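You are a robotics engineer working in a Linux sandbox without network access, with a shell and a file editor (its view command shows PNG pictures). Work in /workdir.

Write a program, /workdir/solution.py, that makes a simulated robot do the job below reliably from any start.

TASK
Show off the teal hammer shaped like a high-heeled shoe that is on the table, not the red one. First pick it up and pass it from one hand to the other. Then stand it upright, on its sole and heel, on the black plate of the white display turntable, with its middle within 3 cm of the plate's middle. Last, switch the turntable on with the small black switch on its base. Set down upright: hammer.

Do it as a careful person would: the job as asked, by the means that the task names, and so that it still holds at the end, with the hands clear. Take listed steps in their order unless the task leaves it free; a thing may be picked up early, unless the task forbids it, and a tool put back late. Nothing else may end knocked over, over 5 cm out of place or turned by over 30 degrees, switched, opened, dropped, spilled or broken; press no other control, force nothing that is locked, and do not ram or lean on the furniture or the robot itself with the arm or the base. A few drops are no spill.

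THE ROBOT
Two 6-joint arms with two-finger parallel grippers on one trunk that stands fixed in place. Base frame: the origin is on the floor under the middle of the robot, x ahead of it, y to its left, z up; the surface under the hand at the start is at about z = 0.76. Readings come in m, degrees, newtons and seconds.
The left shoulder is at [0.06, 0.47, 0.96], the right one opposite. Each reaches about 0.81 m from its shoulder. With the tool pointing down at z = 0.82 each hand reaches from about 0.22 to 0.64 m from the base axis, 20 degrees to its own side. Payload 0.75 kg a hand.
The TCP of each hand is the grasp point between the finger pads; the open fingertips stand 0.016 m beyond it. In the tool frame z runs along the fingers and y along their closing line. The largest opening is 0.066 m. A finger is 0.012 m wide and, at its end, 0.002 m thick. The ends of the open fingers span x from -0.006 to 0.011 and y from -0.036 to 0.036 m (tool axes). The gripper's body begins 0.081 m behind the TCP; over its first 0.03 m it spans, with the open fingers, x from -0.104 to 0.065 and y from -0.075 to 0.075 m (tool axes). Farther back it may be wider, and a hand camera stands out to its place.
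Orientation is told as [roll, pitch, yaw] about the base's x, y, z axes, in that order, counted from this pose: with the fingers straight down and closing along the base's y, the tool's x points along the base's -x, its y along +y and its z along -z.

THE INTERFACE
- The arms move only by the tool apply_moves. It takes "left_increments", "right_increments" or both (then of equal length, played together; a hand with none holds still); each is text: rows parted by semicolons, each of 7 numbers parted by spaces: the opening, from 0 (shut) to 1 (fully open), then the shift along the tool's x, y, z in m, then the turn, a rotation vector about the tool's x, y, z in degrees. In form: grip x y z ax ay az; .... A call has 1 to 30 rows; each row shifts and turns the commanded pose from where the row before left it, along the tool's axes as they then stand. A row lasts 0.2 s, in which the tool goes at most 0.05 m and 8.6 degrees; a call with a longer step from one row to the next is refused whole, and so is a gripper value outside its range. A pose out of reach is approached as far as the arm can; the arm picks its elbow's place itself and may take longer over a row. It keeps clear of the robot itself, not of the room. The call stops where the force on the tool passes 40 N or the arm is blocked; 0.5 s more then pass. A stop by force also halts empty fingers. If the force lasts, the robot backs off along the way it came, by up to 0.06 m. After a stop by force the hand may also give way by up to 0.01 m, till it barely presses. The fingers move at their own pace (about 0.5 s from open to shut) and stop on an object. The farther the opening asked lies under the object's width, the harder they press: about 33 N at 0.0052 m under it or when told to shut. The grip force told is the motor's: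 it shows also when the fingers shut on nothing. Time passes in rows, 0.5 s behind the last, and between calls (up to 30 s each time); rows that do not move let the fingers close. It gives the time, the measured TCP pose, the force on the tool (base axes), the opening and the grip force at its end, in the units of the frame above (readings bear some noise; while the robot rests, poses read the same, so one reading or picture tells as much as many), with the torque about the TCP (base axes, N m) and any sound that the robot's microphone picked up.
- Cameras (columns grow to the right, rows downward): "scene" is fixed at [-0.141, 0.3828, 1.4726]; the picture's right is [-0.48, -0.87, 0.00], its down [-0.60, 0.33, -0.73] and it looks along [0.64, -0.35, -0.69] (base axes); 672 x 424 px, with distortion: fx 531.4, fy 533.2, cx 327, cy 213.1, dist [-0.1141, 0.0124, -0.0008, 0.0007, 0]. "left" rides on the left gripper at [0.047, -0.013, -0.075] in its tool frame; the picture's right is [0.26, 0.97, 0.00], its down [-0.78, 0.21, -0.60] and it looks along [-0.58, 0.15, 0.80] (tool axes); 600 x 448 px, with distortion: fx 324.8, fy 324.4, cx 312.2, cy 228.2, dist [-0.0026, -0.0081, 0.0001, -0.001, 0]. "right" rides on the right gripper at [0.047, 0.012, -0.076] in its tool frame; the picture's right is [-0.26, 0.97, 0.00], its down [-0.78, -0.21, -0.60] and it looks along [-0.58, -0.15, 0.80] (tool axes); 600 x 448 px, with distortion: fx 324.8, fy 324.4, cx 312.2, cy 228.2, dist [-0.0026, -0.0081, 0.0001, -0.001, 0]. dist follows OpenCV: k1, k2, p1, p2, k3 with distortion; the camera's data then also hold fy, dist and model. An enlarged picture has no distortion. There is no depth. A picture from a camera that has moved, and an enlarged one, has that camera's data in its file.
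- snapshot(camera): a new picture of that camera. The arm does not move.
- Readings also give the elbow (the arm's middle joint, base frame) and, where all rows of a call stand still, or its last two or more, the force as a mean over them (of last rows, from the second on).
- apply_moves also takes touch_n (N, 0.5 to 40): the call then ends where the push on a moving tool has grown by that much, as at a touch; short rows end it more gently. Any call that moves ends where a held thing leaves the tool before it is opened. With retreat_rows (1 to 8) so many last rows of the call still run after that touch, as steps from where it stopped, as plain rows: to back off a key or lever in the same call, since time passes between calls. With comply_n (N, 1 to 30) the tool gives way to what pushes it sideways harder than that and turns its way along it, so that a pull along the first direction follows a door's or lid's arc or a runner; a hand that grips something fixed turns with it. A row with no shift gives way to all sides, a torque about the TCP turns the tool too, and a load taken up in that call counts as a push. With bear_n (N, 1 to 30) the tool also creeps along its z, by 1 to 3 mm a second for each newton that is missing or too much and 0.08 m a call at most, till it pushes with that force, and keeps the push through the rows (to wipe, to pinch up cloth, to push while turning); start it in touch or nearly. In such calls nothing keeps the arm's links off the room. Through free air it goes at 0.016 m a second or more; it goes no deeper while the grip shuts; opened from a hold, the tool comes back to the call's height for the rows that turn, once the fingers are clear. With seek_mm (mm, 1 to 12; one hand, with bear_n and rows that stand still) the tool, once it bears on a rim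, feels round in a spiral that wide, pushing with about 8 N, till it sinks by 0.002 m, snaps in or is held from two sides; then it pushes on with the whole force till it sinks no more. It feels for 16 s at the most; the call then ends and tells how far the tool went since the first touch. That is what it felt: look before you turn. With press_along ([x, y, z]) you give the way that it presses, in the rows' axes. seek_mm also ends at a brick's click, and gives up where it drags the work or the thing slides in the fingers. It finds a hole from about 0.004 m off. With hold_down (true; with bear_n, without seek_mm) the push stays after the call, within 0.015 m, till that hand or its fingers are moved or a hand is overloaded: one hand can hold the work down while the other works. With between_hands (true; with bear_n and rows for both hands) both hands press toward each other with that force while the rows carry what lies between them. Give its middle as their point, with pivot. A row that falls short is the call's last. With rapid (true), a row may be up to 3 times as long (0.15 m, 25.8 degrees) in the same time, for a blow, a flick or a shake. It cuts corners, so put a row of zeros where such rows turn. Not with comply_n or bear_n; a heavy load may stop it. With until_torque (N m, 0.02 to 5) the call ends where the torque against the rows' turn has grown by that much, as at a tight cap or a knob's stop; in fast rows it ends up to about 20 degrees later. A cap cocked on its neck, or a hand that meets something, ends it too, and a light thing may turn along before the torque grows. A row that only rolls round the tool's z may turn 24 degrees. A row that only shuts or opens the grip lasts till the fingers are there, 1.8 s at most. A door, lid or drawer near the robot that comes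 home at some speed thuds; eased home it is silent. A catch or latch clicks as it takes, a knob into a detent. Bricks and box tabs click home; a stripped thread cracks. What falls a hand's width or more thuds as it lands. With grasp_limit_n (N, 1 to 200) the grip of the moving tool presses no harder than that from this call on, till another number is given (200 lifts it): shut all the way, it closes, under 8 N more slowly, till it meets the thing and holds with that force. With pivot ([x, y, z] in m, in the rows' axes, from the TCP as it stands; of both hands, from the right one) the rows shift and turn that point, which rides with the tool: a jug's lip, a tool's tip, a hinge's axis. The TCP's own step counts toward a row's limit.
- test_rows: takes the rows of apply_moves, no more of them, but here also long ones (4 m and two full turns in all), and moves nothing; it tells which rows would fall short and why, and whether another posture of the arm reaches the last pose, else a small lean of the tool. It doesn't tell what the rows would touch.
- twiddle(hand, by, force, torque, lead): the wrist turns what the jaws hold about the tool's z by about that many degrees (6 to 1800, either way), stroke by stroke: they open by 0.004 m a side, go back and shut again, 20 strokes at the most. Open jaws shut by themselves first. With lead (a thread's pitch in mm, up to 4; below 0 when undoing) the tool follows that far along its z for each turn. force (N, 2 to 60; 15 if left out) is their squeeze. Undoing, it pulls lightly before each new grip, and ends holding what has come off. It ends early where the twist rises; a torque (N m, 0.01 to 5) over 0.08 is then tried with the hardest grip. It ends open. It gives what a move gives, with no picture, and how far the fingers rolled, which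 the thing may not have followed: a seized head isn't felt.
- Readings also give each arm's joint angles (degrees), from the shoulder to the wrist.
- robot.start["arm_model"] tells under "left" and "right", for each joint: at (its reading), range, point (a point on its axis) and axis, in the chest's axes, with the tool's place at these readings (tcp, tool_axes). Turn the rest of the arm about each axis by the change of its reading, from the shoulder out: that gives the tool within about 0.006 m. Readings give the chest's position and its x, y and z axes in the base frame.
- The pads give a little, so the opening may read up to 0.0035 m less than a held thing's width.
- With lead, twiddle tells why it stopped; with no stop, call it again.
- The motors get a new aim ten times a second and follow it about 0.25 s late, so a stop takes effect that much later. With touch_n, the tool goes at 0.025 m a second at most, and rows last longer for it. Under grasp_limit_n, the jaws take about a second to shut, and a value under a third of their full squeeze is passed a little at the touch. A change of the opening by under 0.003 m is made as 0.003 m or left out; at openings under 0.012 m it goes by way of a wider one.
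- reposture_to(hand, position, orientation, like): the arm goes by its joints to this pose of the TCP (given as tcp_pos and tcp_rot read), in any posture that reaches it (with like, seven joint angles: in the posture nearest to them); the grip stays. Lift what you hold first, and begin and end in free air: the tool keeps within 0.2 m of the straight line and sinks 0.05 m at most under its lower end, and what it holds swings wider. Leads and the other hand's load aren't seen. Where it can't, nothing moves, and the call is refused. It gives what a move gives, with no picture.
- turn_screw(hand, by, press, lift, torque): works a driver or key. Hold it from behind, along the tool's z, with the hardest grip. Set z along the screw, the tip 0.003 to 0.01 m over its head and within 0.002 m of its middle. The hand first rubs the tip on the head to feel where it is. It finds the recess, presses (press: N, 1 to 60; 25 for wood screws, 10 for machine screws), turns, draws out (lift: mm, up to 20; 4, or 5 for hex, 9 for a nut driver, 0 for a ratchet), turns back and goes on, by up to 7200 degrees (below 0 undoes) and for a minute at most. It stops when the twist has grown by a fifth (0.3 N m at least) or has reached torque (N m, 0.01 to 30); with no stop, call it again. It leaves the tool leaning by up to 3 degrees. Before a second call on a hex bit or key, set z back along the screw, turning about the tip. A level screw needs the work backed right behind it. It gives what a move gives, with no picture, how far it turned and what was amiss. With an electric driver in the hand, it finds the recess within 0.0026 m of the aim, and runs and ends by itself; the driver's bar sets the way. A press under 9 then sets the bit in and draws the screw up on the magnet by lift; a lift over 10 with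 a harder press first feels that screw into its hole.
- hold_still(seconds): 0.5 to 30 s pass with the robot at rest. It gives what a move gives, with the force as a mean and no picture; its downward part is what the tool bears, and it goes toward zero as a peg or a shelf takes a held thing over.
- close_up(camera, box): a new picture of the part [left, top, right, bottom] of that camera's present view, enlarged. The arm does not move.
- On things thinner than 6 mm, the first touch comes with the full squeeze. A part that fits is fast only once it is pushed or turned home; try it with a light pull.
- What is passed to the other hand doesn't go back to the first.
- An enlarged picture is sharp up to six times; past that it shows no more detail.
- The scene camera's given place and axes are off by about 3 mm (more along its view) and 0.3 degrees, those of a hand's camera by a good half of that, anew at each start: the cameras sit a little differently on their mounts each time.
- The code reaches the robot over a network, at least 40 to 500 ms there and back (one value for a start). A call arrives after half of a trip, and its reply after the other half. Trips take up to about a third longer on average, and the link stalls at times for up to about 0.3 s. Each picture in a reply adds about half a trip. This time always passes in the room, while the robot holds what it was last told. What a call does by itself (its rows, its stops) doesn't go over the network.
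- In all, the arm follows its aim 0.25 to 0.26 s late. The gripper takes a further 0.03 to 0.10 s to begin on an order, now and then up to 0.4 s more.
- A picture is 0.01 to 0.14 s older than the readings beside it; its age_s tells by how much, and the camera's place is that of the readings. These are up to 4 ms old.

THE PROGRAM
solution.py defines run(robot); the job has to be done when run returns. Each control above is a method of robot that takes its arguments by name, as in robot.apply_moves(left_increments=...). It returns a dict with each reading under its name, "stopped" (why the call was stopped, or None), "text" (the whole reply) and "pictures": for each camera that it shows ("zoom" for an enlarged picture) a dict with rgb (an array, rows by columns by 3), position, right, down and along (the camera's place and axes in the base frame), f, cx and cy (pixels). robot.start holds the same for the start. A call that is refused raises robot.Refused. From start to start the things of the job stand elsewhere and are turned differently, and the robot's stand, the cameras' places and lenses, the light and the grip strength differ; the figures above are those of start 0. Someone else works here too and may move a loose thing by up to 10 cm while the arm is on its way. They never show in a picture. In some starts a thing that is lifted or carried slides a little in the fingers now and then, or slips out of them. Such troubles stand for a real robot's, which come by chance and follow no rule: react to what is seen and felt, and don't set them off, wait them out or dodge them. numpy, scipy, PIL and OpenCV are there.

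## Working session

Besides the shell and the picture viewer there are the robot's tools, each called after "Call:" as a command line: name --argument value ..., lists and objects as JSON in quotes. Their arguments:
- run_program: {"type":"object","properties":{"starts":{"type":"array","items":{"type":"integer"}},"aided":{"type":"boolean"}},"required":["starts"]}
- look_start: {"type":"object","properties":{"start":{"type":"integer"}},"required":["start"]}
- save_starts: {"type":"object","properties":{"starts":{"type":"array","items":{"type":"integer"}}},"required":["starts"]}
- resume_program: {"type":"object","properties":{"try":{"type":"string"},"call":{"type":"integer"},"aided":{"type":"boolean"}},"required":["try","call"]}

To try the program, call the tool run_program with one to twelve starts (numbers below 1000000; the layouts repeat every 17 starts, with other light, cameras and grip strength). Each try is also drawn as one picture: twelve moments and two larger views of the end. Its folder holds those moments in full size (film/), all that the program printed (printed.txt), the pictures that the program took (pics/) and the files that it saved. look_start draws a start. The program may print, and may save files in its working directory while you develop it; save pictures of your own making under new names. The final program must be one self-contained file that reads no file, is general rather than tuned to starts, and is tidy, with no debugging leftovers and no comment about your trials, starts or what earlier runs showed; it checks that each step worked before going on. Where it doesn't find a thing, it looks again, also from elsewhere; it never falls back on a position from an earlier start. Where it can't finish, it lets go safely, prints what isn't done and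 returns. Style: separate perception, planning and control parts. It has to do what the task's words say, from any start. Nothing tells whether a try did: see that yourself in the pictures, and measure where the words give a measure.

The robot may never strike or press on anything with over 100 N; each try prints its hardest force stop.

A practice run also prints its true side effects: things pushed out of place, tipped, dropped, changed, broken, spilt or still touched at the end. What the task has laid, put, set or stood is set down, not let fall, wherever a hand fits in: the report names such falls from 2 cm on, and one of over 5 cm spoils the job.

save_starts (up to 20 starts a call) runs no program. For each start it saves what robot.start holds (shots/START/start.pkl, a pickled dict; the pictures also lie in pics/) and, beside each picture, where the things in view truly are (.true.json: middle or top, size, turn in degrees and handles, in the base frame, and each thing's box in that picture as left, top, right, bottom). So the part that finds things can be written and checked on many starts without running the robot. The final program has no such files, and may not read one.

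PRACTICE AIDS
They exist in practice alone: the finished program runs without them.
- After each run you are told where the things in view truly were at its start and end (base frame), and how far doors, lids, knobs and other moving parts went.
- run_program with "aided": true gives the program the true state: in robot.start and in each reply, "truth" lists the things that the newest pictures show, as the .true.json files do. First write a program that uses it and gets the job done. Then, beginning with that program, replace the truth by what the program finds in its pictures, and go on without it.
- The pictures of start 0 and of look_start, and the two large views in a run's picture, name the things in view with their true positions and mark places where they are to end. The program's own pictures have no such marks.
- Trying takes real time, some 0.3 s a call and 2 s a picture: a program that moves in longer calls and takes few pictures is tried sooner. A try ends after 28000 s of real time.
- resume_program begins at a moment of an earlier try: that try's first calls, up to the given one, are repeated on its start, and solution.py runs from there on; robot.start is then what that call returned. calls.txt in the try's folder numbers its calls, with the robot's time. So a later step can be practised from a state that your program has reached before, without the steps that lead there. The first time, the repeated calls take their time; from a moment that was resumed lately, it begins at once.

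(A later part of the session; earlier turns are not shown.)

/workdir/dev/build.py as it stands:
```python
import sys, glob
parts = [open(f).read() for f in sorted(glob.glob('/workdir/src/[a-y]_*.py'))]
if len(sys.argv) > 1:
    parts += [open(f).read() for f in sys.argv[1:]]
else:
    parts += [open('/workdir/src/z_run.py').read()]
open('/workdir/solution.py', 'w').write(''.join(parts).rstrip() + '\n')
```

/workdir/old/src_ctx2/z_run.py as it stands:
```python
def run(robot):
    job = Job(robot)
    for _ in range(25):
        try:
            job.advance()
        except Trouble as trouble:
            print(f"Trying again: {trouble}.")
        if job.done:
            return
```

```bash
cd /workdir; cat src/e_kinematics.py src/f_planner.py
```

```text
# ======================================================================================
# Planning
# ======================================================================================

POINTING_DOWN = np.diag([-1.0, 1.0, -1.0])
WIDE, NARROW, SHUT = 0.066, 0.032, 0.0015       # openings of the fingers


class Kinematics:
    """Closed-form model of one arm with its elbow up.

    The joints are waist, shoulder, elbow, forearm roll, wrist bend and wrist roll. The usable ranges
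    keep away from the stops, from the stretched arm and from the straight wrist.
    """
    USABLE = np.array([(-150, 150), (-80, 76), (18, 160), (-165, 165), (12, 122), (-168, 168)])

    def __init__(self, start, side):
        model = start["arm_model"][side]
        points = np.array(model["point"]) @ np.array(start["chest axes"]) + start["chest position"]
        self.shoulder = points[1]
        self.upper = np.linalg.norm(points[3] - points[1])
        self.fore = np.linalg.norm(points[5] - points[3])
        self.hand = np.linalg.norm(np.array(model["tcp"]) - model["point"][5])

    def links(self, waist, lean, bow):
        """Elbow, wrist and the forearm's axes."""
        upper, fore = Rotation.from_euler("ZY", [(waist, lean), (waist, lean + bow)], degrees=True).as_matrix()
        elbow = self.shoulder + self.upper * upper[:, 2]
        return elbow, elbow + self.fore * fore[:, 2], fore

    def tool(self, joints):
        _, wrist, fore = self.links(*joints[:3])
        axes = fore @ Rotation.from_euler("ZYZ", joints[3:], degrees=True).as_matrix()
        return pose(wrist + self.hand * axes[:, 2], axes)

    def joints(self, tool):
        """Joint angles for a pose of the tool; out of reach, those of the arm stretched towards it."""
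        reach = tool[:3, 3] - self.hand * tool[:3, 2] - self.shoulder
        span = np.linalg.norm(reach)
        inner, bow = np.degrees(np.arccos(np.clip([
            (self.upper ** 2 + span ** 2 - self.fore ** 2) / (2 * self.upper * span),
            (span ** 2 - self.upper ** 2 - self.fore ** 2) / (2 * self.upper * self.fore)], -1, 1)))
        arm = heading(reach), angle_between(reach, UP) - inner, bow
        local = self.links(*arm)[2].T @ tool[:3, :3]
        return np.array([*arm, heading(local[:, 2]), angle_between(local[:, 2], UP), heading(local[2] * [-1, 1, 1])])

    def margin(self, joints):
        return min(np.min(joints - self.USABLE[:, 0]), np.min(self.USABLE[:, 1] - joints))

    def parts(self, tool, opening):
        """The hand's convex parts, then the forearm and the upper arm, in the room."""
        elbow, wrist, _ = self.links(*self.joints(tool)[:3])
        return np.concatenate([apply(tool, hand_parts(opening)),
                               [beam(elbow, wrist, 0.035), beam(self.shoulder, elbow, 0.04)]])


def tool_pose(position, azimuth=0.0, tilt=0.0, roll=0.0):
    """The tool pointing down, then tilted so that it points towards the azimuth."""
    axes = Rotation.from_euler("ZYZ", [azimuth, -tilt, roll], degrees=True).as_matrix() @ POINTING_DOWN
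    return pose(position, axes)


def backed(tool, distance):
    return tool @ pose((0, 0, -distance))


@dataclass
class Grasp:
    """A hold on the shoe: the tool in the shoe's frame, and the opening to come and go with."""
    tool: np.ndarray
    opening: float
    cost: float = 0.0


FINGER_MIDDLE, FINGER_TIP = 0.0035, 0.0162


def grasp_at(point, depth, angles, opening, cost, pitch=0):
    """The fingers' middle line through a point of the shoe, with the TCP a depth beyond it."""
    tool = turned(tool_pose(point, *angles), (0, pitch, 0), point)
    return Grasp(tool @ pose((-FINGER_MIDDLE, 0, depth)), opening, cost)


def held_by(tool):
    """The grasp of a tool that holds the shoe; fingers under the arch have less room to open."""
    return Grasp(tool, WIDE if abs(tool[1, 1]) > 0.7 else NARROW)


BY_THE_ARCH = [grasp_at((-0.030, 0, 0.047), 0.008, (0, tilt, roll), opening, (tilt + 30) / 40 + cost + roll / 360)
               for tilt in (-30, -22, -10, 0) for opening, cost in ((WIDE, 0), (0.046, 0.3)) for roll in (0, 180)]
BY_THE_SEAT = [grasp_at((-0.068, 0, 0.066), 0.007, (0, tilt, 0), WIDE, abs(tilt - 36) / 60)
               for tilt in (36, 30, 42, 48, 58, 70)]
BY_THE_SOLE = [grasp_at((-0.021, 0, 0.0366), -0.009, angles, NARROW, 0.2, pitch=-45)
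               for angles in product((90, -90), (52, 60, 72, 90), (0, 180))]
BY_THE_HEEL = [grasp_at((-0.069, 0, 0.024), -0.009, angles, NARROW, 0.6)
               for angles in product((97.5, -97.5), (90, 125), (0, 180))]
GRASPS = BY_THE_ARCH + BY_THE_SEAT + BY_THE_SOLE + BY_THE_HEEL

STAND_OFF = 0.08        # from where a hand closes in along its fingers
CLEARANCE = 0.04        # at which the shoe is carried over the plate
TOWARDS_TOE = 0.013     # the shoe's middle from the plate's, so that the heel stands well inside the rim


def viewpoint(tool):
    """From where a hand first looks at what it is to take: farther back, and over to its camera's side."""
    return tool @ pose((0.025, 0, -STAND_OFF))


@dataclass
class Plan:
    """A pose for the shoe, and the grasp by which a hand takes it there, if one does."""
    ease: float
    shoe: np.ndarray
    taker: Grasp = None


def by_ease(plans):
    """The plans that can be carried out, the easiest first."""
    return sorted((plan for plan in plans if plan.ease > 0), key=lambda plan: -plan.ease)


def straight(a, b, step=0.02, turn=5.0):
    distance, angle = difference(a, b)
    count = int(max(1, np.ceil(distance / step), np.ceil(angle / turn)))
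    return [blend(a, b, k / count) for k in range(1, count + 1)]


class Planner:
    """Chooses grasps, places and routes that the arms reach with room to spare.

    Ease is 1 where there is room enough in the joints and around the hand, and 0 where there is none.
    """

    def __init__(self, kinematics, eye):
        self.kinematics, self.eye = kinematics, eye
        self.turntable = self.red_shoe = self.first_place = None
        self.prospects = {}

    def posts(self, shoe=None):
        """The things on the table as upright cylinders: rows of x, y, radius and top."""
        rows = [(*self.turntable[:2, 3], 0.078, self.turntable[2, 3] + PLATE_HEIGHT),
                (*apply(self.turntable, (0.092, 0, 0))[:2], 0.037, self.turntable[2, 3] + 0.028)]
        for thing, radius in ((self.red_shoe, 0.04), (shoe, 0.04)):
            if thing is not None:
                top = apply(thing, SHOE.vertices)[:, 2].max()
                rows += [(*apply(thing, (x, 0, 0.03))[:2], radius, top) for x in (-0.06, -0.02, 0.02, 0.06)]
        return np.array(rows)

    def gap_to_room(self, points, posts):
        x, y, z = points.reshape(-1, 3).T
        to_posts = np.maximum(np.hypot(x - posts[:, :1], y - posts[:, 1:2]) - posts[:, 2:3], z - posts[:, 3:])
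        to_own_stand = np.maximum(x - 0.175, z - 0.84)
        return min(to_posts.min(), z.min() - self.turntable[2, 3], to_own_stand.min())

    def gap(self, parts, posts):
        """Room around an arm; more is asked for the parts that lie far from the fingertips."""
        points = edge_points(parts)
        return min(self.gap_to_room(points[:2], posts) - 0.002, self.gap_to_room(points[2:], posts) - 0.008,
                   gap_to_parts(parts[6:7], points[2:5]))

    def reach(self, side, tools):
        kinematics = self.kinematics[side]
        return min(1.0, *(kinematics.margin(kinematics.joints(tool)) / 20 for tool in tools))

    def ease(self, side, shoe, grasp):
        """Of taking the shoe from a pose or leaving it there."""
        tool = shoe @ grasp.tool
        reach = self.reach(side, (tool, backed(tool, STAND_OFF), viewpoint(tool), shifted(tool, CLEARANCE * UP)))
        if reach <= 0:
            return reach
        return min(reach, self.gap(self.kinematics[side].parts(tool, grasp.opening), self.posts()) / 0.012)

    def places(self, side, rests):
        """Where a hand may set the shoe down: the right one on the plate, the left one on the table."""
        yaws = [pose(turn=(0, 0, yaw)) for yaw in range(0, 360, 10)]
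        if side == "right":
            top = pose(self.turntable[:3, 3] + PLATE_HEIGHT * UP)
            return [top @ yaw @ pose((TOWARDS_TOE, 0, 0)) @ rest for yaw in yaws for rest in rests]
        x, y = self.first_place
        spots = [(x, y), ((x + self.posts()[1, 0]) / 2, max(y, self.turntable[1, 3] + 0.22))]
        places = [pose((*spot, self.turntable[2, 3])) @ yaw @ rest for spot in spots for yaw in yaws for rest in rests]
        return [place for place in places if self.gap_to_room(apply(place, SHOE.vertices) + 0.02 * UP, self.posts()) > 0.018]

    def plan_pass(self, giver):
        """Where the left hand offers the shoe, over the plate if it can, and how the right one takes it."""
        plans = []
        for taker in BY_THE_SEAT:
            between = gap_between(apply(giver.tool, hand_parts(0.024)), apply(taker.tool, hand_parts(0.045)))
            if between < 0.004:
                continue
            for stand in self.places("right", UPRIGHT):
                setting = self.ease("right", stand, taker)
                for nearer, pitch in product((0, 0.04, 0.08), (0, -15, 15, -30, 30)) if setting > 0 else ():
                    offer = shifted(stand, (-nearer, 0, 0)) @ pose(turn=(0, pitch, 0))
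                    offer = shifted(offer, (stand[2, 3] + CLEARANCE - apply(offer, SHOE.vertices)[:, 2].min()) * UP)
                    left, right = offer @ giver.tool, offer @ taker.tool
                    ease = min(setting, between / 0.009, self.reach("left", (left, backed(left, STAND_OFF))),
                               self.reach("right", (right, viewpoint(right))))
                    plans.append(Plan(ease * np.exp(-taker.cost - nearer * 10 - abs(pitch) / 30), offer, taker))
        for plan in by_ease(plans)[:20]:
            left = self.kinematics["left"].parts(plan.shoe @ giver.tool, WIDE)
            right = self.kinematics["right"].parts(plan.shoe @ plan.taker.tool, WIDE)
            if min(gap_between(left, right), self.gap(left, self.posts()), self.gap(right, self.posts())) > 0:
                return plan
        return None

    def plan_put(self, side, grasp, place, now):
        turn = 0.0 if now is None else difference(now, place)[1]
        return Plan(self.ease(side, place, grasp) * np.exp(-turn / 120), place)

    def plan_carry(self, side, grasp, detours, now=None):
        """What to do with the held shoe so as to finish after this many changes of grip."""
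        if side == "left" and detours == 0:
            return self.plan_pass(grasp)
        for rests in (UPRIGHT, LEANING, ON_ITS_SIDE if detours else []):
            plans = [self.plan_put(side, grasp, place, now) for place in self.places(side, rests)]
            for plan in by_ease(plans):
                if detours == 0 or self.plan_pick(side, plan.shoe, detours - 1, least=0.15) is not None:
                    return plan
        return None

    def prospect(self, side, grasp, detours):
        """From 0 to 1: how surely a grasp leads on."""
        key = side, grasp.tool.tobytes(), grasp.opening, detours, self.turntable.tobytes()
        if key not in self.prospects:
            plan = self.plan_carry(side, grasp, detours)
            self.prospects[key] = 0.0 if plan is None else min(1.0, plan.ease / 0.4)
        return self.prospects[key]

    def plan_pick(self, side, shoe, detours, least=0.0):
        """The easiest grasp of the shoe that leads on."""
        plans = [Plan(self.ease(side, shoe, grasp) * np.exp(-grasp.cost), shoe, grasp) for grasp in GRASPS]
        choice = None
        for plan in by_ease(plans):
            if plan.ease > least:
                plan.ease *= self.prospect(side, plan.taker, detours)
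            if plan.ease > least:
                choice, least = plan, plan.ease
        return choice

    def plan_unload(self, side, tool, held):
        """A free place on the table, near the hand, for the shoe as it now hangs."""
        shoe = tool @ held
        sunk = shifted(shoe, (self.turntable[2, 3] - apply(shoe, SHOE.vertices)[:, 2].min()) * UP)
        outwards = 1 if side == "left" else -1
        places = [shifted(sunk, (back, outwards * aside, 0))
                  for aside in (0, 0.07, 0.14, 0.21, 0.28) for back in (0, -0.07, -0.14)]

        def ease(place):
            gap = self.gap_to_room(apply(place, SHOE.vertices) + 0.02 * UP, self.posts())
            return min(self.reach(side, [place @ inverse(held)]), gap / 0.018)

        return max(places, key=ease)

    def plan_press(self, shoe, on):
        """The side and the tool's pose with its shut fingertips on the raised half of the rocker."""
        spot = apply(self.turntable, (0.095, 0.009 if on else -0.009, 0.0275))
        inwards = heading(-self.turntable[:3, 0])
        options = []
        for side, tilt, swing in product(self.kinematics, (25, 15, 35), (0, -25, 25)):
            tool = tool_pose(spot, inwards + swing, tilt) @ pose((-FINGER_MIDDLE, 0, -FINGER_TIP))
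            gap = self.gap(self.kinematics[side].parts(shifted(tool, 0.02 * UP), 0.0), self.posts(shoe))
            ease = min(self.reach(side, (tool, backed(tool, STAND_OFF))), gap / 0.012)
            options.append((ease * np.exp(-abs(tilt - 25) / 30 - abs(swing) / 50), side, tool))
        ease, side, tool = max(options, key=lambda option: option[0])
        return (side, tool) if ease > 0 else None

    def lookouts(self, side):
        """Poses high over the table in front of an arm's shoulder."""
        shoulder = self.kinematics[side].shoulder
        return [tool_pose(shoulder + (ahead, -np.sign(shoulder[1]) * inwards, 0.08))
                for ahead, inwards in ((0.22, 0.17), (0.26, 0.0), (0.24, -0.14), (0.34, 0.24), (0.17, 0.3))]

    def plan_parking(self, side, now, shoe):
        """A pose that hides as little of the things from the scene camera as may be; None where the present one will do."""
        things = [apply(self.turntable, TURNTABLE.vertices[::4]), apply(self.turntable, (0, 0, 0.11))[None]]
        sights = np.concatenate(things if shoe is None else [*things, apply(shoe, SHOE.vertices[::6])]) - self.eye

        def hides(tool):
            return screened(planes(self.kinematics[side].parts(tool, WIDE) - self.eye), sights, 0.015).sum()

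        spots = self.lookouts(side)[:3]
        spot = min(spots, key=hides)
        there = any(difference(now, other)[0] < 0.04 and hides(other) <= hides(spot) for other in spots)
        return None if there else spot

    def plan_route(self, side, start, goal, opening, held, shoe, other_arm):
        """Poses from start to goal, by the joints, rising first and sinking last where that gives more room."""
        kinematics, posts = self.kinematics[side], self.posts(shoe)

        def room(tool):
            parts = kinematics.parts(tool, opening)
            gaps = [self.gap(parts, posts), gap_between(parts, other_arm) - 0.01]
            if held is not None:
                load = apply(tool @ held, SHOE.vertices)
                gaps += [self.gap_to_room(load, posts), gap_to_parts(other_arm, load)]
            return min(gaps)

        wanted = min(0.025, room(start), room(goal)) - 0.002
        routes = []
        for rise, sink in sorted(product((0, 0.05, 0.11), repeat=2), key=sum):
            first, last = shifted(start, rise * UP), shifted(goal, sink * UP)
            a, b = kinematics.joints(first), kinematics.joints(last)
            if (rise and kinematics.margin(a) < -6) or (sink and kinematics.margin(b) < -6):
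                continue
            count = int(np.max(np.abs(b - a) / [3, 3, 4, 6, 6, 6])) + 1
            route = [*straight(start, first), *(kinematics.tool(a + (b - a) * k / count) for k in range(1, count + 1)),
                     *straight(last, goal)]
            routes.append((min(map(room, route)), route))
            if routes[-1][0] >= wanted:
                return route
        least, route = max(routes, key=lambda entry: entry[0])
        return route if least > 0.004 else None
```

```bash
cd /workdir; cat src/b_mesh.py; cat dev/tail.py dev/mid.py dev/midr.py dev/lib.py dev/sub.py
```

```text
# ======================================================================================
# Shapes of the things and of the hand
# ======================================================================================

# Colour classes. Where two meet, the border is looked for in the later one's shade. PLAIN faces
# have no shade of their own, and borders of MIXED faces are ignored.
NOTHING, PLAIN, BLACK, GREY, WHITE, TEAL, RED, MIXED = range(8)


class Mesh:
    """Triangles with a colour class each, and the edges between them."""

    def __init__(self, *parts):
        vertices, faces, colours = [], [], []
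        for part_vertices, part_faces, part_colours in parts:
            faces.append(part_faces + sum(map(len, vertices)))
            vertices.append(part_vertices)
            colours.append(part_colours)
        self.vertices, self.faces, self.colours = map(np.concatenate, (vertices, faces, colours))
        self.middle = (self.vertices.min(0) + self.vertices.max(0)) / 2
        beside = {}
        for number, face in enumerate(self.faces.tolist()):
            for ends in zip(face, face[1:] + face[:1]):
                beside.setdefault(tuple(sorted(ends)), []).append(number)
        self.edges = np.array(list(beside))
        self.edge_faces = np.array([(both[0], both[-1]) for both in beside.values()])


def loft(rings, colours, closed=True):
    """Skin over a row of rings of points; colours broadcast over (band, side)."""
    rings = np.asarray(rings, float)
    count, size = rings.shape[:2]
    sides = size if closed else size - 1
    band, side = np.mgrid[:count - 1, :sides]
    a, b = band * size + side, band * size + (side + 1) % size
    faces = np.stack([a, b, b + size, a, b + size, a + size], -1).reshape(-1, 3)
    return rings.reshape(-1, 3), faces, np.broadcast_to(colours, a.shape).repeat(2)


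def lathe(profile, colours, sides, place=np.eye(4), stretch=1.0):
    """Body of revolution about z from rows of (radius, height)."""
    angles = np.arange(sides) * 2 * np.pi / sides
    rings = [[(stretch * r * np.cos(t), r * np.sin(t), z) for t in angles] for r, z in profile]
    return loft(apply(place, rings), np.reshape(colours, (-1, 1)))


def block(low, high, colour, place=np.eye(4)):
    low, high = np.array(low), np.array(high)
    middle = (low + high) / 2
    rim = [(low[0], low[1]), (high[0], low[1]), (high[0], high[1]), (low[0], high[1])]
    rings = [[(*middle[:2], low[2])] * 4, [(*xy, low[2]) for xy in rim],
             [(*xy, high[2]) for xy in rim], [(*middle[:2], high[2])] * 4]
    return loft(apply(place, rings), colour)


def shoe_mesh(body, insole):
    """The hammer in mm: x towards the toe, z up, the origin on the ground under its middle."""
    x, half, top = np.array([
        (-84.0, 3.7, 75.9), (-81.4, 9.6, 75.9), (-71.2, 14.6, 73.3), (-61.1, 15.1, 70.9), (-51.9, 14.5, 66.9),
        (-42.8, 13.7, 61.6), (-30.6, 12.0, 51.1), (-19.8, 13.0, 40.2), (-9.5, 14.4, 29.6), (1.2, 16.1, 20.3),
        (11.8, 20.8, 12.4), (19.5, 22.2, 8.6), (30.4, 23.3, 6.8), (41.7, 22.7, 6.8), (52.9, 19.3, 6.8),
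        (64.1, 14.7, 7.1), (75.6, 8.9, 9.1), (84.0, 2.9, 11.3)]).T
    section = (1, 0.3, 0), (-1, 0.3, 0), (-1, 0, 1.2), (-1, 0, 6.8), (1, 0, 6.8), (1, 0, 1.2)
    sole = np.array([[(a + depth * np.sin(slope), side * (w - inset), z - depth * np.cos(slope))
                      for side, inset, depth in section]
                     for a, w, z, slope in zip(x, half, top, np.arctan(np.gradient(top, x)))])
    sole = loft(np.concatenate([sole[:1] * [1, 0, 1], sole]) / 1000, [insole, insole, PLAIN, PLAIN, PLAIN, insole])
    arcs = (11.9, 0), (11.9, 27.3), (20, 26.3), (31, 24.9), (42, 22.7), (53, 19.3), (64, 15), (75, 10), (81.1, 4.3)
    toe = [[(a, (np.interp(a, x, half) + 0.3) * np.cos(t), np.interp(a, x, top) - 1.5 + h * np.sin(t))
            for t in np.linspace(0, np.pi, 9)] for a, h in arcs]
    toe = loft(np.array(toe) / 1000, np.array([PLAIN] + [body] * 7)[:, None], closed=False)
    post = ((0, 0), (8, 0), (11.4, 2.1), (11.1, 10.1), (8.9, 17.8), (8.9, 25.2), (7.6, 25.5), (8.2, 34), (10.8, 48),
            (15, 60))
    heel = np.array([[(r * np.cos(t) - 68.2 - z / 50, r * np.sin(t), z) for t in np.arange(12) * np.pi / 6]
                     for r, z in post])
    heel[-1, :, 2] = np.interp(heel[-1, :, 0], x, top) - 6.8
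    heel = loft(heel / 1000, np.array([BLACK] * 4 + [PLAIN] * 2 + [body] * 3)[:, None])
    flower = lathe([(0, -0.005), (0.02, -0.003), (0.02, 0.002), (0, 0.005)], MIXED, 10,
                   pose((0.024, 0, 0.033), (0, 10, 0)))
    label = lathe([(0.009, 0), (0, 0.0002)], PLAIN, 16, pose((-0.0648, 0, 0.0732), (0, 12.3, 0)), stretch=1.5)
    return Mesh(sole, toe, heel, flower, label)


def turntable_mesh(rocked=10):
    """The turntable: x towards the switch, z up, the origin on the ground under the plate's middle."""
    base = lathe([(0.078, 0), (0.078, 0.031), (0, 0.031)], WHITE, 32)
    plate = lathe([(0.0755, 0.032), (0.0755, 0.041), (0, 0.041)], GREY, 32)
    tab = block((0.07, -0.0272, 0.0005), (0.1178, 0.0272, 0.018), WHITE)
    rocker = block((-0.0076, -0.0145, 0), (0.0076, 0.0145, 0.005), PLAIN, pose((0.095, 0, 0.021), (rocked, 0, 0)))
    return Mesh(base, plate, tab, rocker)


def finger_mesh(opening):
    """The ends of both fingers in the tool's frame."""
    rings = np.array([[(3.5, 0.8, 16.2)] * 4,
                      [(-1.5, 0, 16.2), (8.4, 0, 16.2), (8.4, 1.5, 16.2), (-1.5, 1.5, 16.2)],
                      [(-9.5, 0, -25), (16.9, 0, -25), (16.9, 18.6, -25), (-9.5, 18.6, -25)]]) / 1000
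    return Mesh(*(loft((rings + [0, opening / 2 + 0.0002, 0]) * [1, side, 1], BLACK) for side in (1, -1)))


def taper(near, far):
    """The 8 corners of a body between two rectangles, each given as (x0, x1, y0, y1, z)."""
    return [(x, y, z) for x0, x1, y0, y1, z in (near, far) for x, y in ((x0, y0), (x1, y0), (x1, y1), (x0, y1))]


def beam(a, b, half):
    along = unit(b - a)
    across = unit(np.cross(UP, along) + [1e-6, 0, 0])
    place = pose(a, np.column_stack([across, np.cross(along, across), along]))
    return apply(place, taper((-half, half, -half, half, -half), (-half, half, -half, half, np.linalg.norm(b - a))))


def hand_parts(opening):
    """Convex parts that enclose a gripper, in the tool's frame: fingers, rail, cameras and wrist."""
    finger = np.array(taper((-23, 30, 0, 42, -81), (-1.5, 8.4, 0, 1.5, 16.2))) / 1000 + [0, opening / 2, 0]
    boxes = [(-28, 35, -75, 75, -111, -81), (35, 65, -25, 25, -95, -66), (-110, -28, -24, 24, -135, -81),
             (-36, 30, -32, 32, -225, -111)]
    body = np.array([taper((*box[:4], box[4]), (*box[:4], box[5])) for box in boxes]) / 1000
    return np.concatenate([[finger, finger * [1, -1, 1]], body])


PART_EDGES = np.array([(k + lid, (k + 1) % 4 + lid) for k in range(4) for lid in (0, 4)] + [(k, k + 4) for k in range(4)])
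PART_FACES = np.array([(0, 1, 2), (4, 5, 6)] + [(k, (k + 1) % 4, k + 4) for k in range(4)])


def edge_points(parts, count=9):
    """Points along the edges of convex parts, by part."""
    shares = np.linspace(0, 1, count)[:, None]
    ends = parts[:, PART_EDGES]
    return (ends[:, :, :1] * (1 - shares) + ends[:, :, 1:] * shares).reshape(len(parts), -1, 3)


def planes(parts):
    """Outward normals and offsets of the six faces of each convex part."""
    a, b, c = np.moveaxis(parts[:, PART_FACES], 2, 0)
    normals = np.cross(b - a, c - a)
    normals *= np.sign(np.sum(normals * (a - parts.mean(1)[:, None]), -1, keepdims=True))
    normals /= np.linalg.norm(normals, axis=-1, keepdims=True)
    return normals, np.sum(normals * a, -1, keepdims=True)


def gap_to_parts(parts, points):
    """Least distance, rather too small than too large, from points to convex parts; below 0 inside."""
    normals, offsets = planes(parts)
    return (normals @ points.reshape(-1, 3).T - offsets).max(1).min()


def screened(faces, points, margin):
    """Which points are hidden from the origin by convex parts, given by their planes."""
    normals, offsets = faces
    rates = normals @ points.T
    crossings = (offsets + margin) / np.where(np.abs(rates) < 1e-9, 1e-9, rates)
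    enter = np.where(rates < 0, crossings, 0).max(1, initial=0)
    leave = np.where(rates < 0, 1, crossings).min(1, initial=1)
    return (enter < leave).any(0)


def gap_between(parts, others):
    return min(gap_to_parts(parts, edge_points(others)), gap_to_parts(others, edge_points(parts)))


SHOE_PARTS = np.array([taper((-80, -58, -11, 11, 0), (-83, -55, -14, 14, 74)),
                       taper((-5, 15, -18, 18, 10), (-65, -50, -15, 15, 70)),
                       taper((10, 78, -19, 19, 0), (8, 45, -20, 20, 33))]) / 1000
SHOE, RED_SHOE, TURNTABLE = shoe_mesh(TEAL, WHITE), shoe_mesh(RED, PLAIN), turntable_mesh()
TABLE_HEIGHT = 0.76
PLATE_RADIUS, PLATE_HEIGHT = 0.0755, 0.041


import pickle as _pickle, time as _time, traceback as _tb
np.set_printoptions(precision=4, suppress=True, linewidth=200)
_L = {}
class Logged:
    def __init__(self, robot):
        self._r = robot; self.start = robot.start; self.Refused = robot.Refused; self.n = 0; self.time = 0; self.last = None
        self._keep('start', {}, robot.start)
    def _keep(self, name, args, reply):
        self.time = reply.get('time', self.time); self.last = reply
        with open('log.pkl', 'ab') as f: _pickle.dump(('', name, args, reply), f)
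    def __getattr__(self, name):
        def call(**k):
            r = getattr(self._r, name)(**k); self.n += 1; self._keep(name, k, r); return r
        return call
def note(*a):
    with open('notes.txt', 'a') as f: print('%3d %5.1f' % (_L['r'].n, _L['r'].time), *a, file=f)
def mm(v): return (np.asarray(v) * 1000).round(1)
def ps(T): return '%s %s' % (T[:3, 3].round(4), Rotation.from_matrix(T[:3, :3]).as_euler('xyz', degrees=True).round(1))
def truth():
    c = [t for t in _L['r'].last.get('truth', []) if t['name'] == 'shoe hammer' and t['centre'][1] > -0.1]
    return ' '.join('TRUE %s yaw %s tilt %s' % (t['centre'], t['yaw'], t['tilt']) for t in c)
def draw(view, mesh, T, img=None, col=(255, 255, 0)):
    img = view.rgb.copy() if img is None else img; C = inverse(view.pose) @ T; o = outline(mesh, C, view, 200)
    if o is not None:
        for p in view.distorted(view.pixels(apply(C, o.points))): cv2.circle(img, (int(round(p[0])), int(round(p[1]))), 1, col, -1)
    return img
_wrapv = View.__init__
def _vinit(self, *a, **k): _wrapv(self, *a, **k); self.made = (a, k)
View.__init__ = _vinit
_track = track
def track(mesh, guesses, views, *a, **k):
    f = _track(mesh, guesses, views, *a, **k); g = guesses[0]
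    name = 'shoe' if mesh is SHOE else 'tt'
    note('   track', name, 'm %.2f sh %.2f' % (f.match, f.shown), 'd', mm(apply(f.pose, mesh.middle) - apply(g, mesh.middle)), turn_between(g, f.pose).round(1),
         *(['| belief', apply(g, mesh.middle).round(4), round(heading(g[:3, 0]), 1), round(angle_between(g[:3, 2], UP), 1), truth()] if mesh is SHOE else []))
    _L['k'] = _L.get('k', 0) + 1
    for k, v in enumerate(views): cv2.imwrite('tr_%03d_%s%d.jpg' % (_L['r'].n, name, k), draw(v, mesh, f.pose)[..., ::-1])
    with open('tracks.pkl', 'ab') as o: _pickle.dump((_L['r'].n, name, f.pose, f.match, [v.made for v in views]), o)
    return f
def _wrap(cls, name, before=None, after=None):
    old = getattr(cls, name)
    def new(self, *a, **k):
        if before: before(self, *a, **k)
        r = old(self, *a, **k)
        if after: after(self, r, *a, **k)
        return r
    setattr(cls, name, new)
def _follow(self, r, route, **k):
    last = _L['r'].last
    note('      move', self.side, len(route), 'miss', mm(self.pose[:3, 3] - route[-1][:3, 3]), turn_between(route[-1], self.pose).round(1), 'op', self.opening, 'F', last[self.side + '_wrist_force'], [x for x in last if 'reach' in x or 'sound' in x and note('SOUND', last[x])] or '')
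_wrap(Arm, 'follow', after=_follow)
_wrap(Arm, 'correct', after=lambda s, r, *a: note('   bias', s.side, mm((inverse(s.reading) @ s.pose)[:3, 3]), turn_between(np.eye(4), inverse(s.reading) @ s.pose).round(1)))
_wrap(Arm, 'set_grip', after=lambda s, r, o: note('  grip', s.side, o, s.opening))
_wrap(Arm, 'lower_till_it_bears', before=lambda s, *a: note('  lower', s.side), after=lambda s, r, *a: note('  bears at', ps(s.pose @ s.held)))
_wrap(Job, 'check_hold', after=lambda s, r, arm, *a: note('   held', arm.side, r, ps(inverse(arm.held) @ pose(turn=POINTING_DOWN))))
_wrap(Job, 'pick', before=lambda s, arm, g: note('PICK', arm.side, ps(g.tool @ pose(turn=POINTING_DOWN)), g.opening))
_wrap(Job, 'pass_over', before=lambda s, p: note('PASS', round(p.ease, 2), ps(p.shoe), ps(p.taker.tool @ pose(turn=POINTING_DOWN))))
_wrap(Job, 'put', before=lambda s, arm, p, *a: note('PUT', arm.side, ps(p)))
_wrap(Job, 'flip_switch', before=lambda s, on: note('SWITCH', on))
_wrap(Job, 'travel', before=lambda s, arm, g: note('  travel', arm.side, g[:3, 3].round(3)))
_wrap(Job, 'watch', before=lambda s, *a: note('  watch'))
_wrap(Job, 'find_red_shoe', after=lambda s, r: note('red', None if s.planner.red_shoe is None else ps(s.planner.red_shoe)))
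_wrap(Eyes, 'find', after=lambda s, r, mesh, *a: note('FOUND', 'shoe' if mesh is SHOE else 'tt', None if r is None else (ps(r), apply(r, mesh.middle).round(4).tolist()), truth() if mesh is SHOE else ''))
_wrap(Eyes, 'confirm', after=lambda s, r, *a: note('confirm', r))
_wrap(Eyes, 'plate_turns', after=lambda s, r, *a: note('TURNS', r))
_wrap(Eyes, 'lens_offset', after=lambda s, r, arm: note('lens', arm.side, mm(r)))
_wrap(Trouble, '__init__', after=lambda s, r, *a: note('TROUBLE', *a))
_run = run
def run(robot):
    _L['r'] = Logged(robot)
    try: _run(_L['r'])
    except Exception: note(_tb.format_exc()); raise
    note('END')
# test only: let the shoe fall once on its way, then go on with the job
DROP_SIDE = 'left'
def _drop_setup(job, robot):
    rng = np.random.default_rng(int(abs(robot.start['left_tcp_pos'][0]) * 1e4 + abs(robot.start['pictures']['scene']['position'][0]) * 1e4) + 1)
    L = job.left if DROP_SIDE == 'left' else job.right
    while L.held is None:
        try: job.advance()
        except Trouble: pass
    if L is job.left:
        S = L.pose @ L.held; plan = job.planner.plan_pass(held_by(inverse(L.held)))
        want = rng.uniform(0.04, 0.13)
        f = min(np.linspace(0, 1, 50), key=lambda f: abs(flat_distance(blend(S, plan.shoe, f)[:3, 3], job.planner.turntable[:3, 3]) - want))
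        note('DROP', want, f)
        job.travel(L, blend(S, plan.shoe, f) @ inverse(L.held))
    else:
        note('DROP')
    L.set_grip(WIDE)
def run(robot):
    job = Job(robot); _drop_setup(job, robot)
    for _ in range(16):
        try: job.advance()
        except Trouble as trouble: print(f"Trouble: {trouble}.")
        if job.done: print('done'); return
    job.give_up()
# test only: let the shoe fall once on its way, then go on with the job
DROP_SIDE = 'right'
def _drop_setup(job, robot):
    rng = np.random.default_rng(int(abs(robot.start['left_tcp_pos'][0]) * 1e4 + abs(robot.start['pictures']['scene']['position'][0]) * 1e4) + 1)
    L = job.left if DROP_SIDE == 'left' else job.right
    while L.held is None:
        try: job.advance()
        except Trouble: pass
    if L is job.left:
        S = L.pose @ L.held; plan = job.planner.plan_pass(held_by(inverse(L.held)))
        want = rng.uniform(0.04, 0.13)
        f = min(np.linspace(0, 1, 50), key=lambda f: abs(flat_distance(blend(S, plan.shoe, f)[:3, 3], job.planner.turntable[:3, 3]) - want))
        note('DROP', want, f)
        job.travel(L, blend(S, plan.shoe, f) @ inverse(L.held))
    else:
        note('DROP')
    L.set_grip(WIDE)
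def run(robot):
    job = Job(robot); _drop_setup(job, robot)
    for _ in range(16):
        try: job.advance()
        except Trouble as trouble: print(f"Trouble: {trouble}.")
        if job.done: print('done'); return
    job.give_up()
import glob, os
_ns = {}
for f in sorted(glob.glob('/workdir/src/[a-y]_*.py')):
    exec(compile(open(f).read(), f, 'exec'), globals())
np.set_printoptions(precision=4, suppress=True, linewidth=160)
def draw(view, mesh, T, scale=1, img=None):
    img = view.rgb.copy() if img is None else img
    if scale != 1 and img.shape == view.rgb.shape: img = cv2.resize(img, None, fx=scale, fy=scale, interpolation=cv2.INTER_CUBIC)
    C = inverse(view.pose) @ T
    o = outline(mesh, C, view, 400)
    if o is not None and len(o.points):
        for p, t in zip(view.distorted(view.pixels(apply(C, o.points))), o.colours):
            q = (p + 0.5) * scale - 0.5
            cv2.circle(img, (int(round(q[0])), int(round(q[1]))), 1, {TEAL:(255,255,0),WHITE:(255,0,255),GREY:(0,255,0),BLACK:(0,255,255),RED:(0,255,255)}[t], -1)
    return img
def sheet(imgs, path, cols=3):
    h = max(i.shape[0] for i in imgs); w = max(i.shape[1] for i in imgs)
    W = np.zeros((h * ((len(imgs) + cols - 1) // cols), w * cols, 3), np.uint8)
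    for j, i in enumerate(imgs): W[h*(j//cols):h*(j//cols)+i.shape[0], w*(j%cols):w*(j%cols)+i.shape[1]] = i
    cv2.imwrite(path, W[..., ::-1])
import pickle
def load(d):
    out=[]
    with open(d+'/log.pkl','rb') as f:
        while True:
            try: out.append(pickle.load(f))
            except EOFError: return out
def thing(reply, name):
    c = [t for t in reply['truth'] if t['name'] == name]
    return max(c, key=lambda t: t.get('centre', [0,0])[1]) if c else None
def last(k=1): return sorted(glob.glob('/workdir/runs/*'), key=os.path.getmtime)[-k]
def text(img, s):
    cv2.putText(img, s, (5, 18), cv2.FONT_HERSHEY_SIMPLEX, 0.55, (255, 255, 0), 1, cv2.LINE_AA); return img
def sub(path, old, new, cnt=1):
    path='/workdir/'+path
    s=open(path).read(); assert s.count(old)>=1,(path,old); open(path,'w').write(s.replace(old,new) if cnt==0 else s.replace(old,new,cnt))
def between(path, start, end, new):
    path='/workdir/'+path
    s=open(path).read(); a=s.index(start); b=s.index(end,a) if end else len(s); open(path,'w').write(s[:a]+new+s[b:])
```

```bash
cd /workdir; python3 dev/build.py; cp -r src old/src_ctx4; tail -25 solution.py; grep -n "truth\|open(" solution.py; wc solution.py
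```

```text
                if arm.held is None and self.planner.turntable is not None:
                    self.park(arm)
        steps = {"passing the shoe from hand to hand": self.passed, "standing it on the plate": self.shown,
                 "switching the turntable on": self.done}
        print("Not done:", ", ".join(step for step, done in steps.items() if not done) + ".")


MOST_STEPS, MOST_TROUBLES = 60, 20


def run(robot):
    job = Job(robot)
    troubles = 0
    for _ in range(MOST_STEPS):
        try:
            job.advance()
        except Trouble as trouble:
            print(f"Trouble: {trouble}.")
            troubles += 1
        if job.done:
            print("The shoe has been passed and stands on the turning plate.")
            return
        if troubles == MOST_TROUBLES:
            break
    job.give_up()
 1373  7923 66277 solution.py
```

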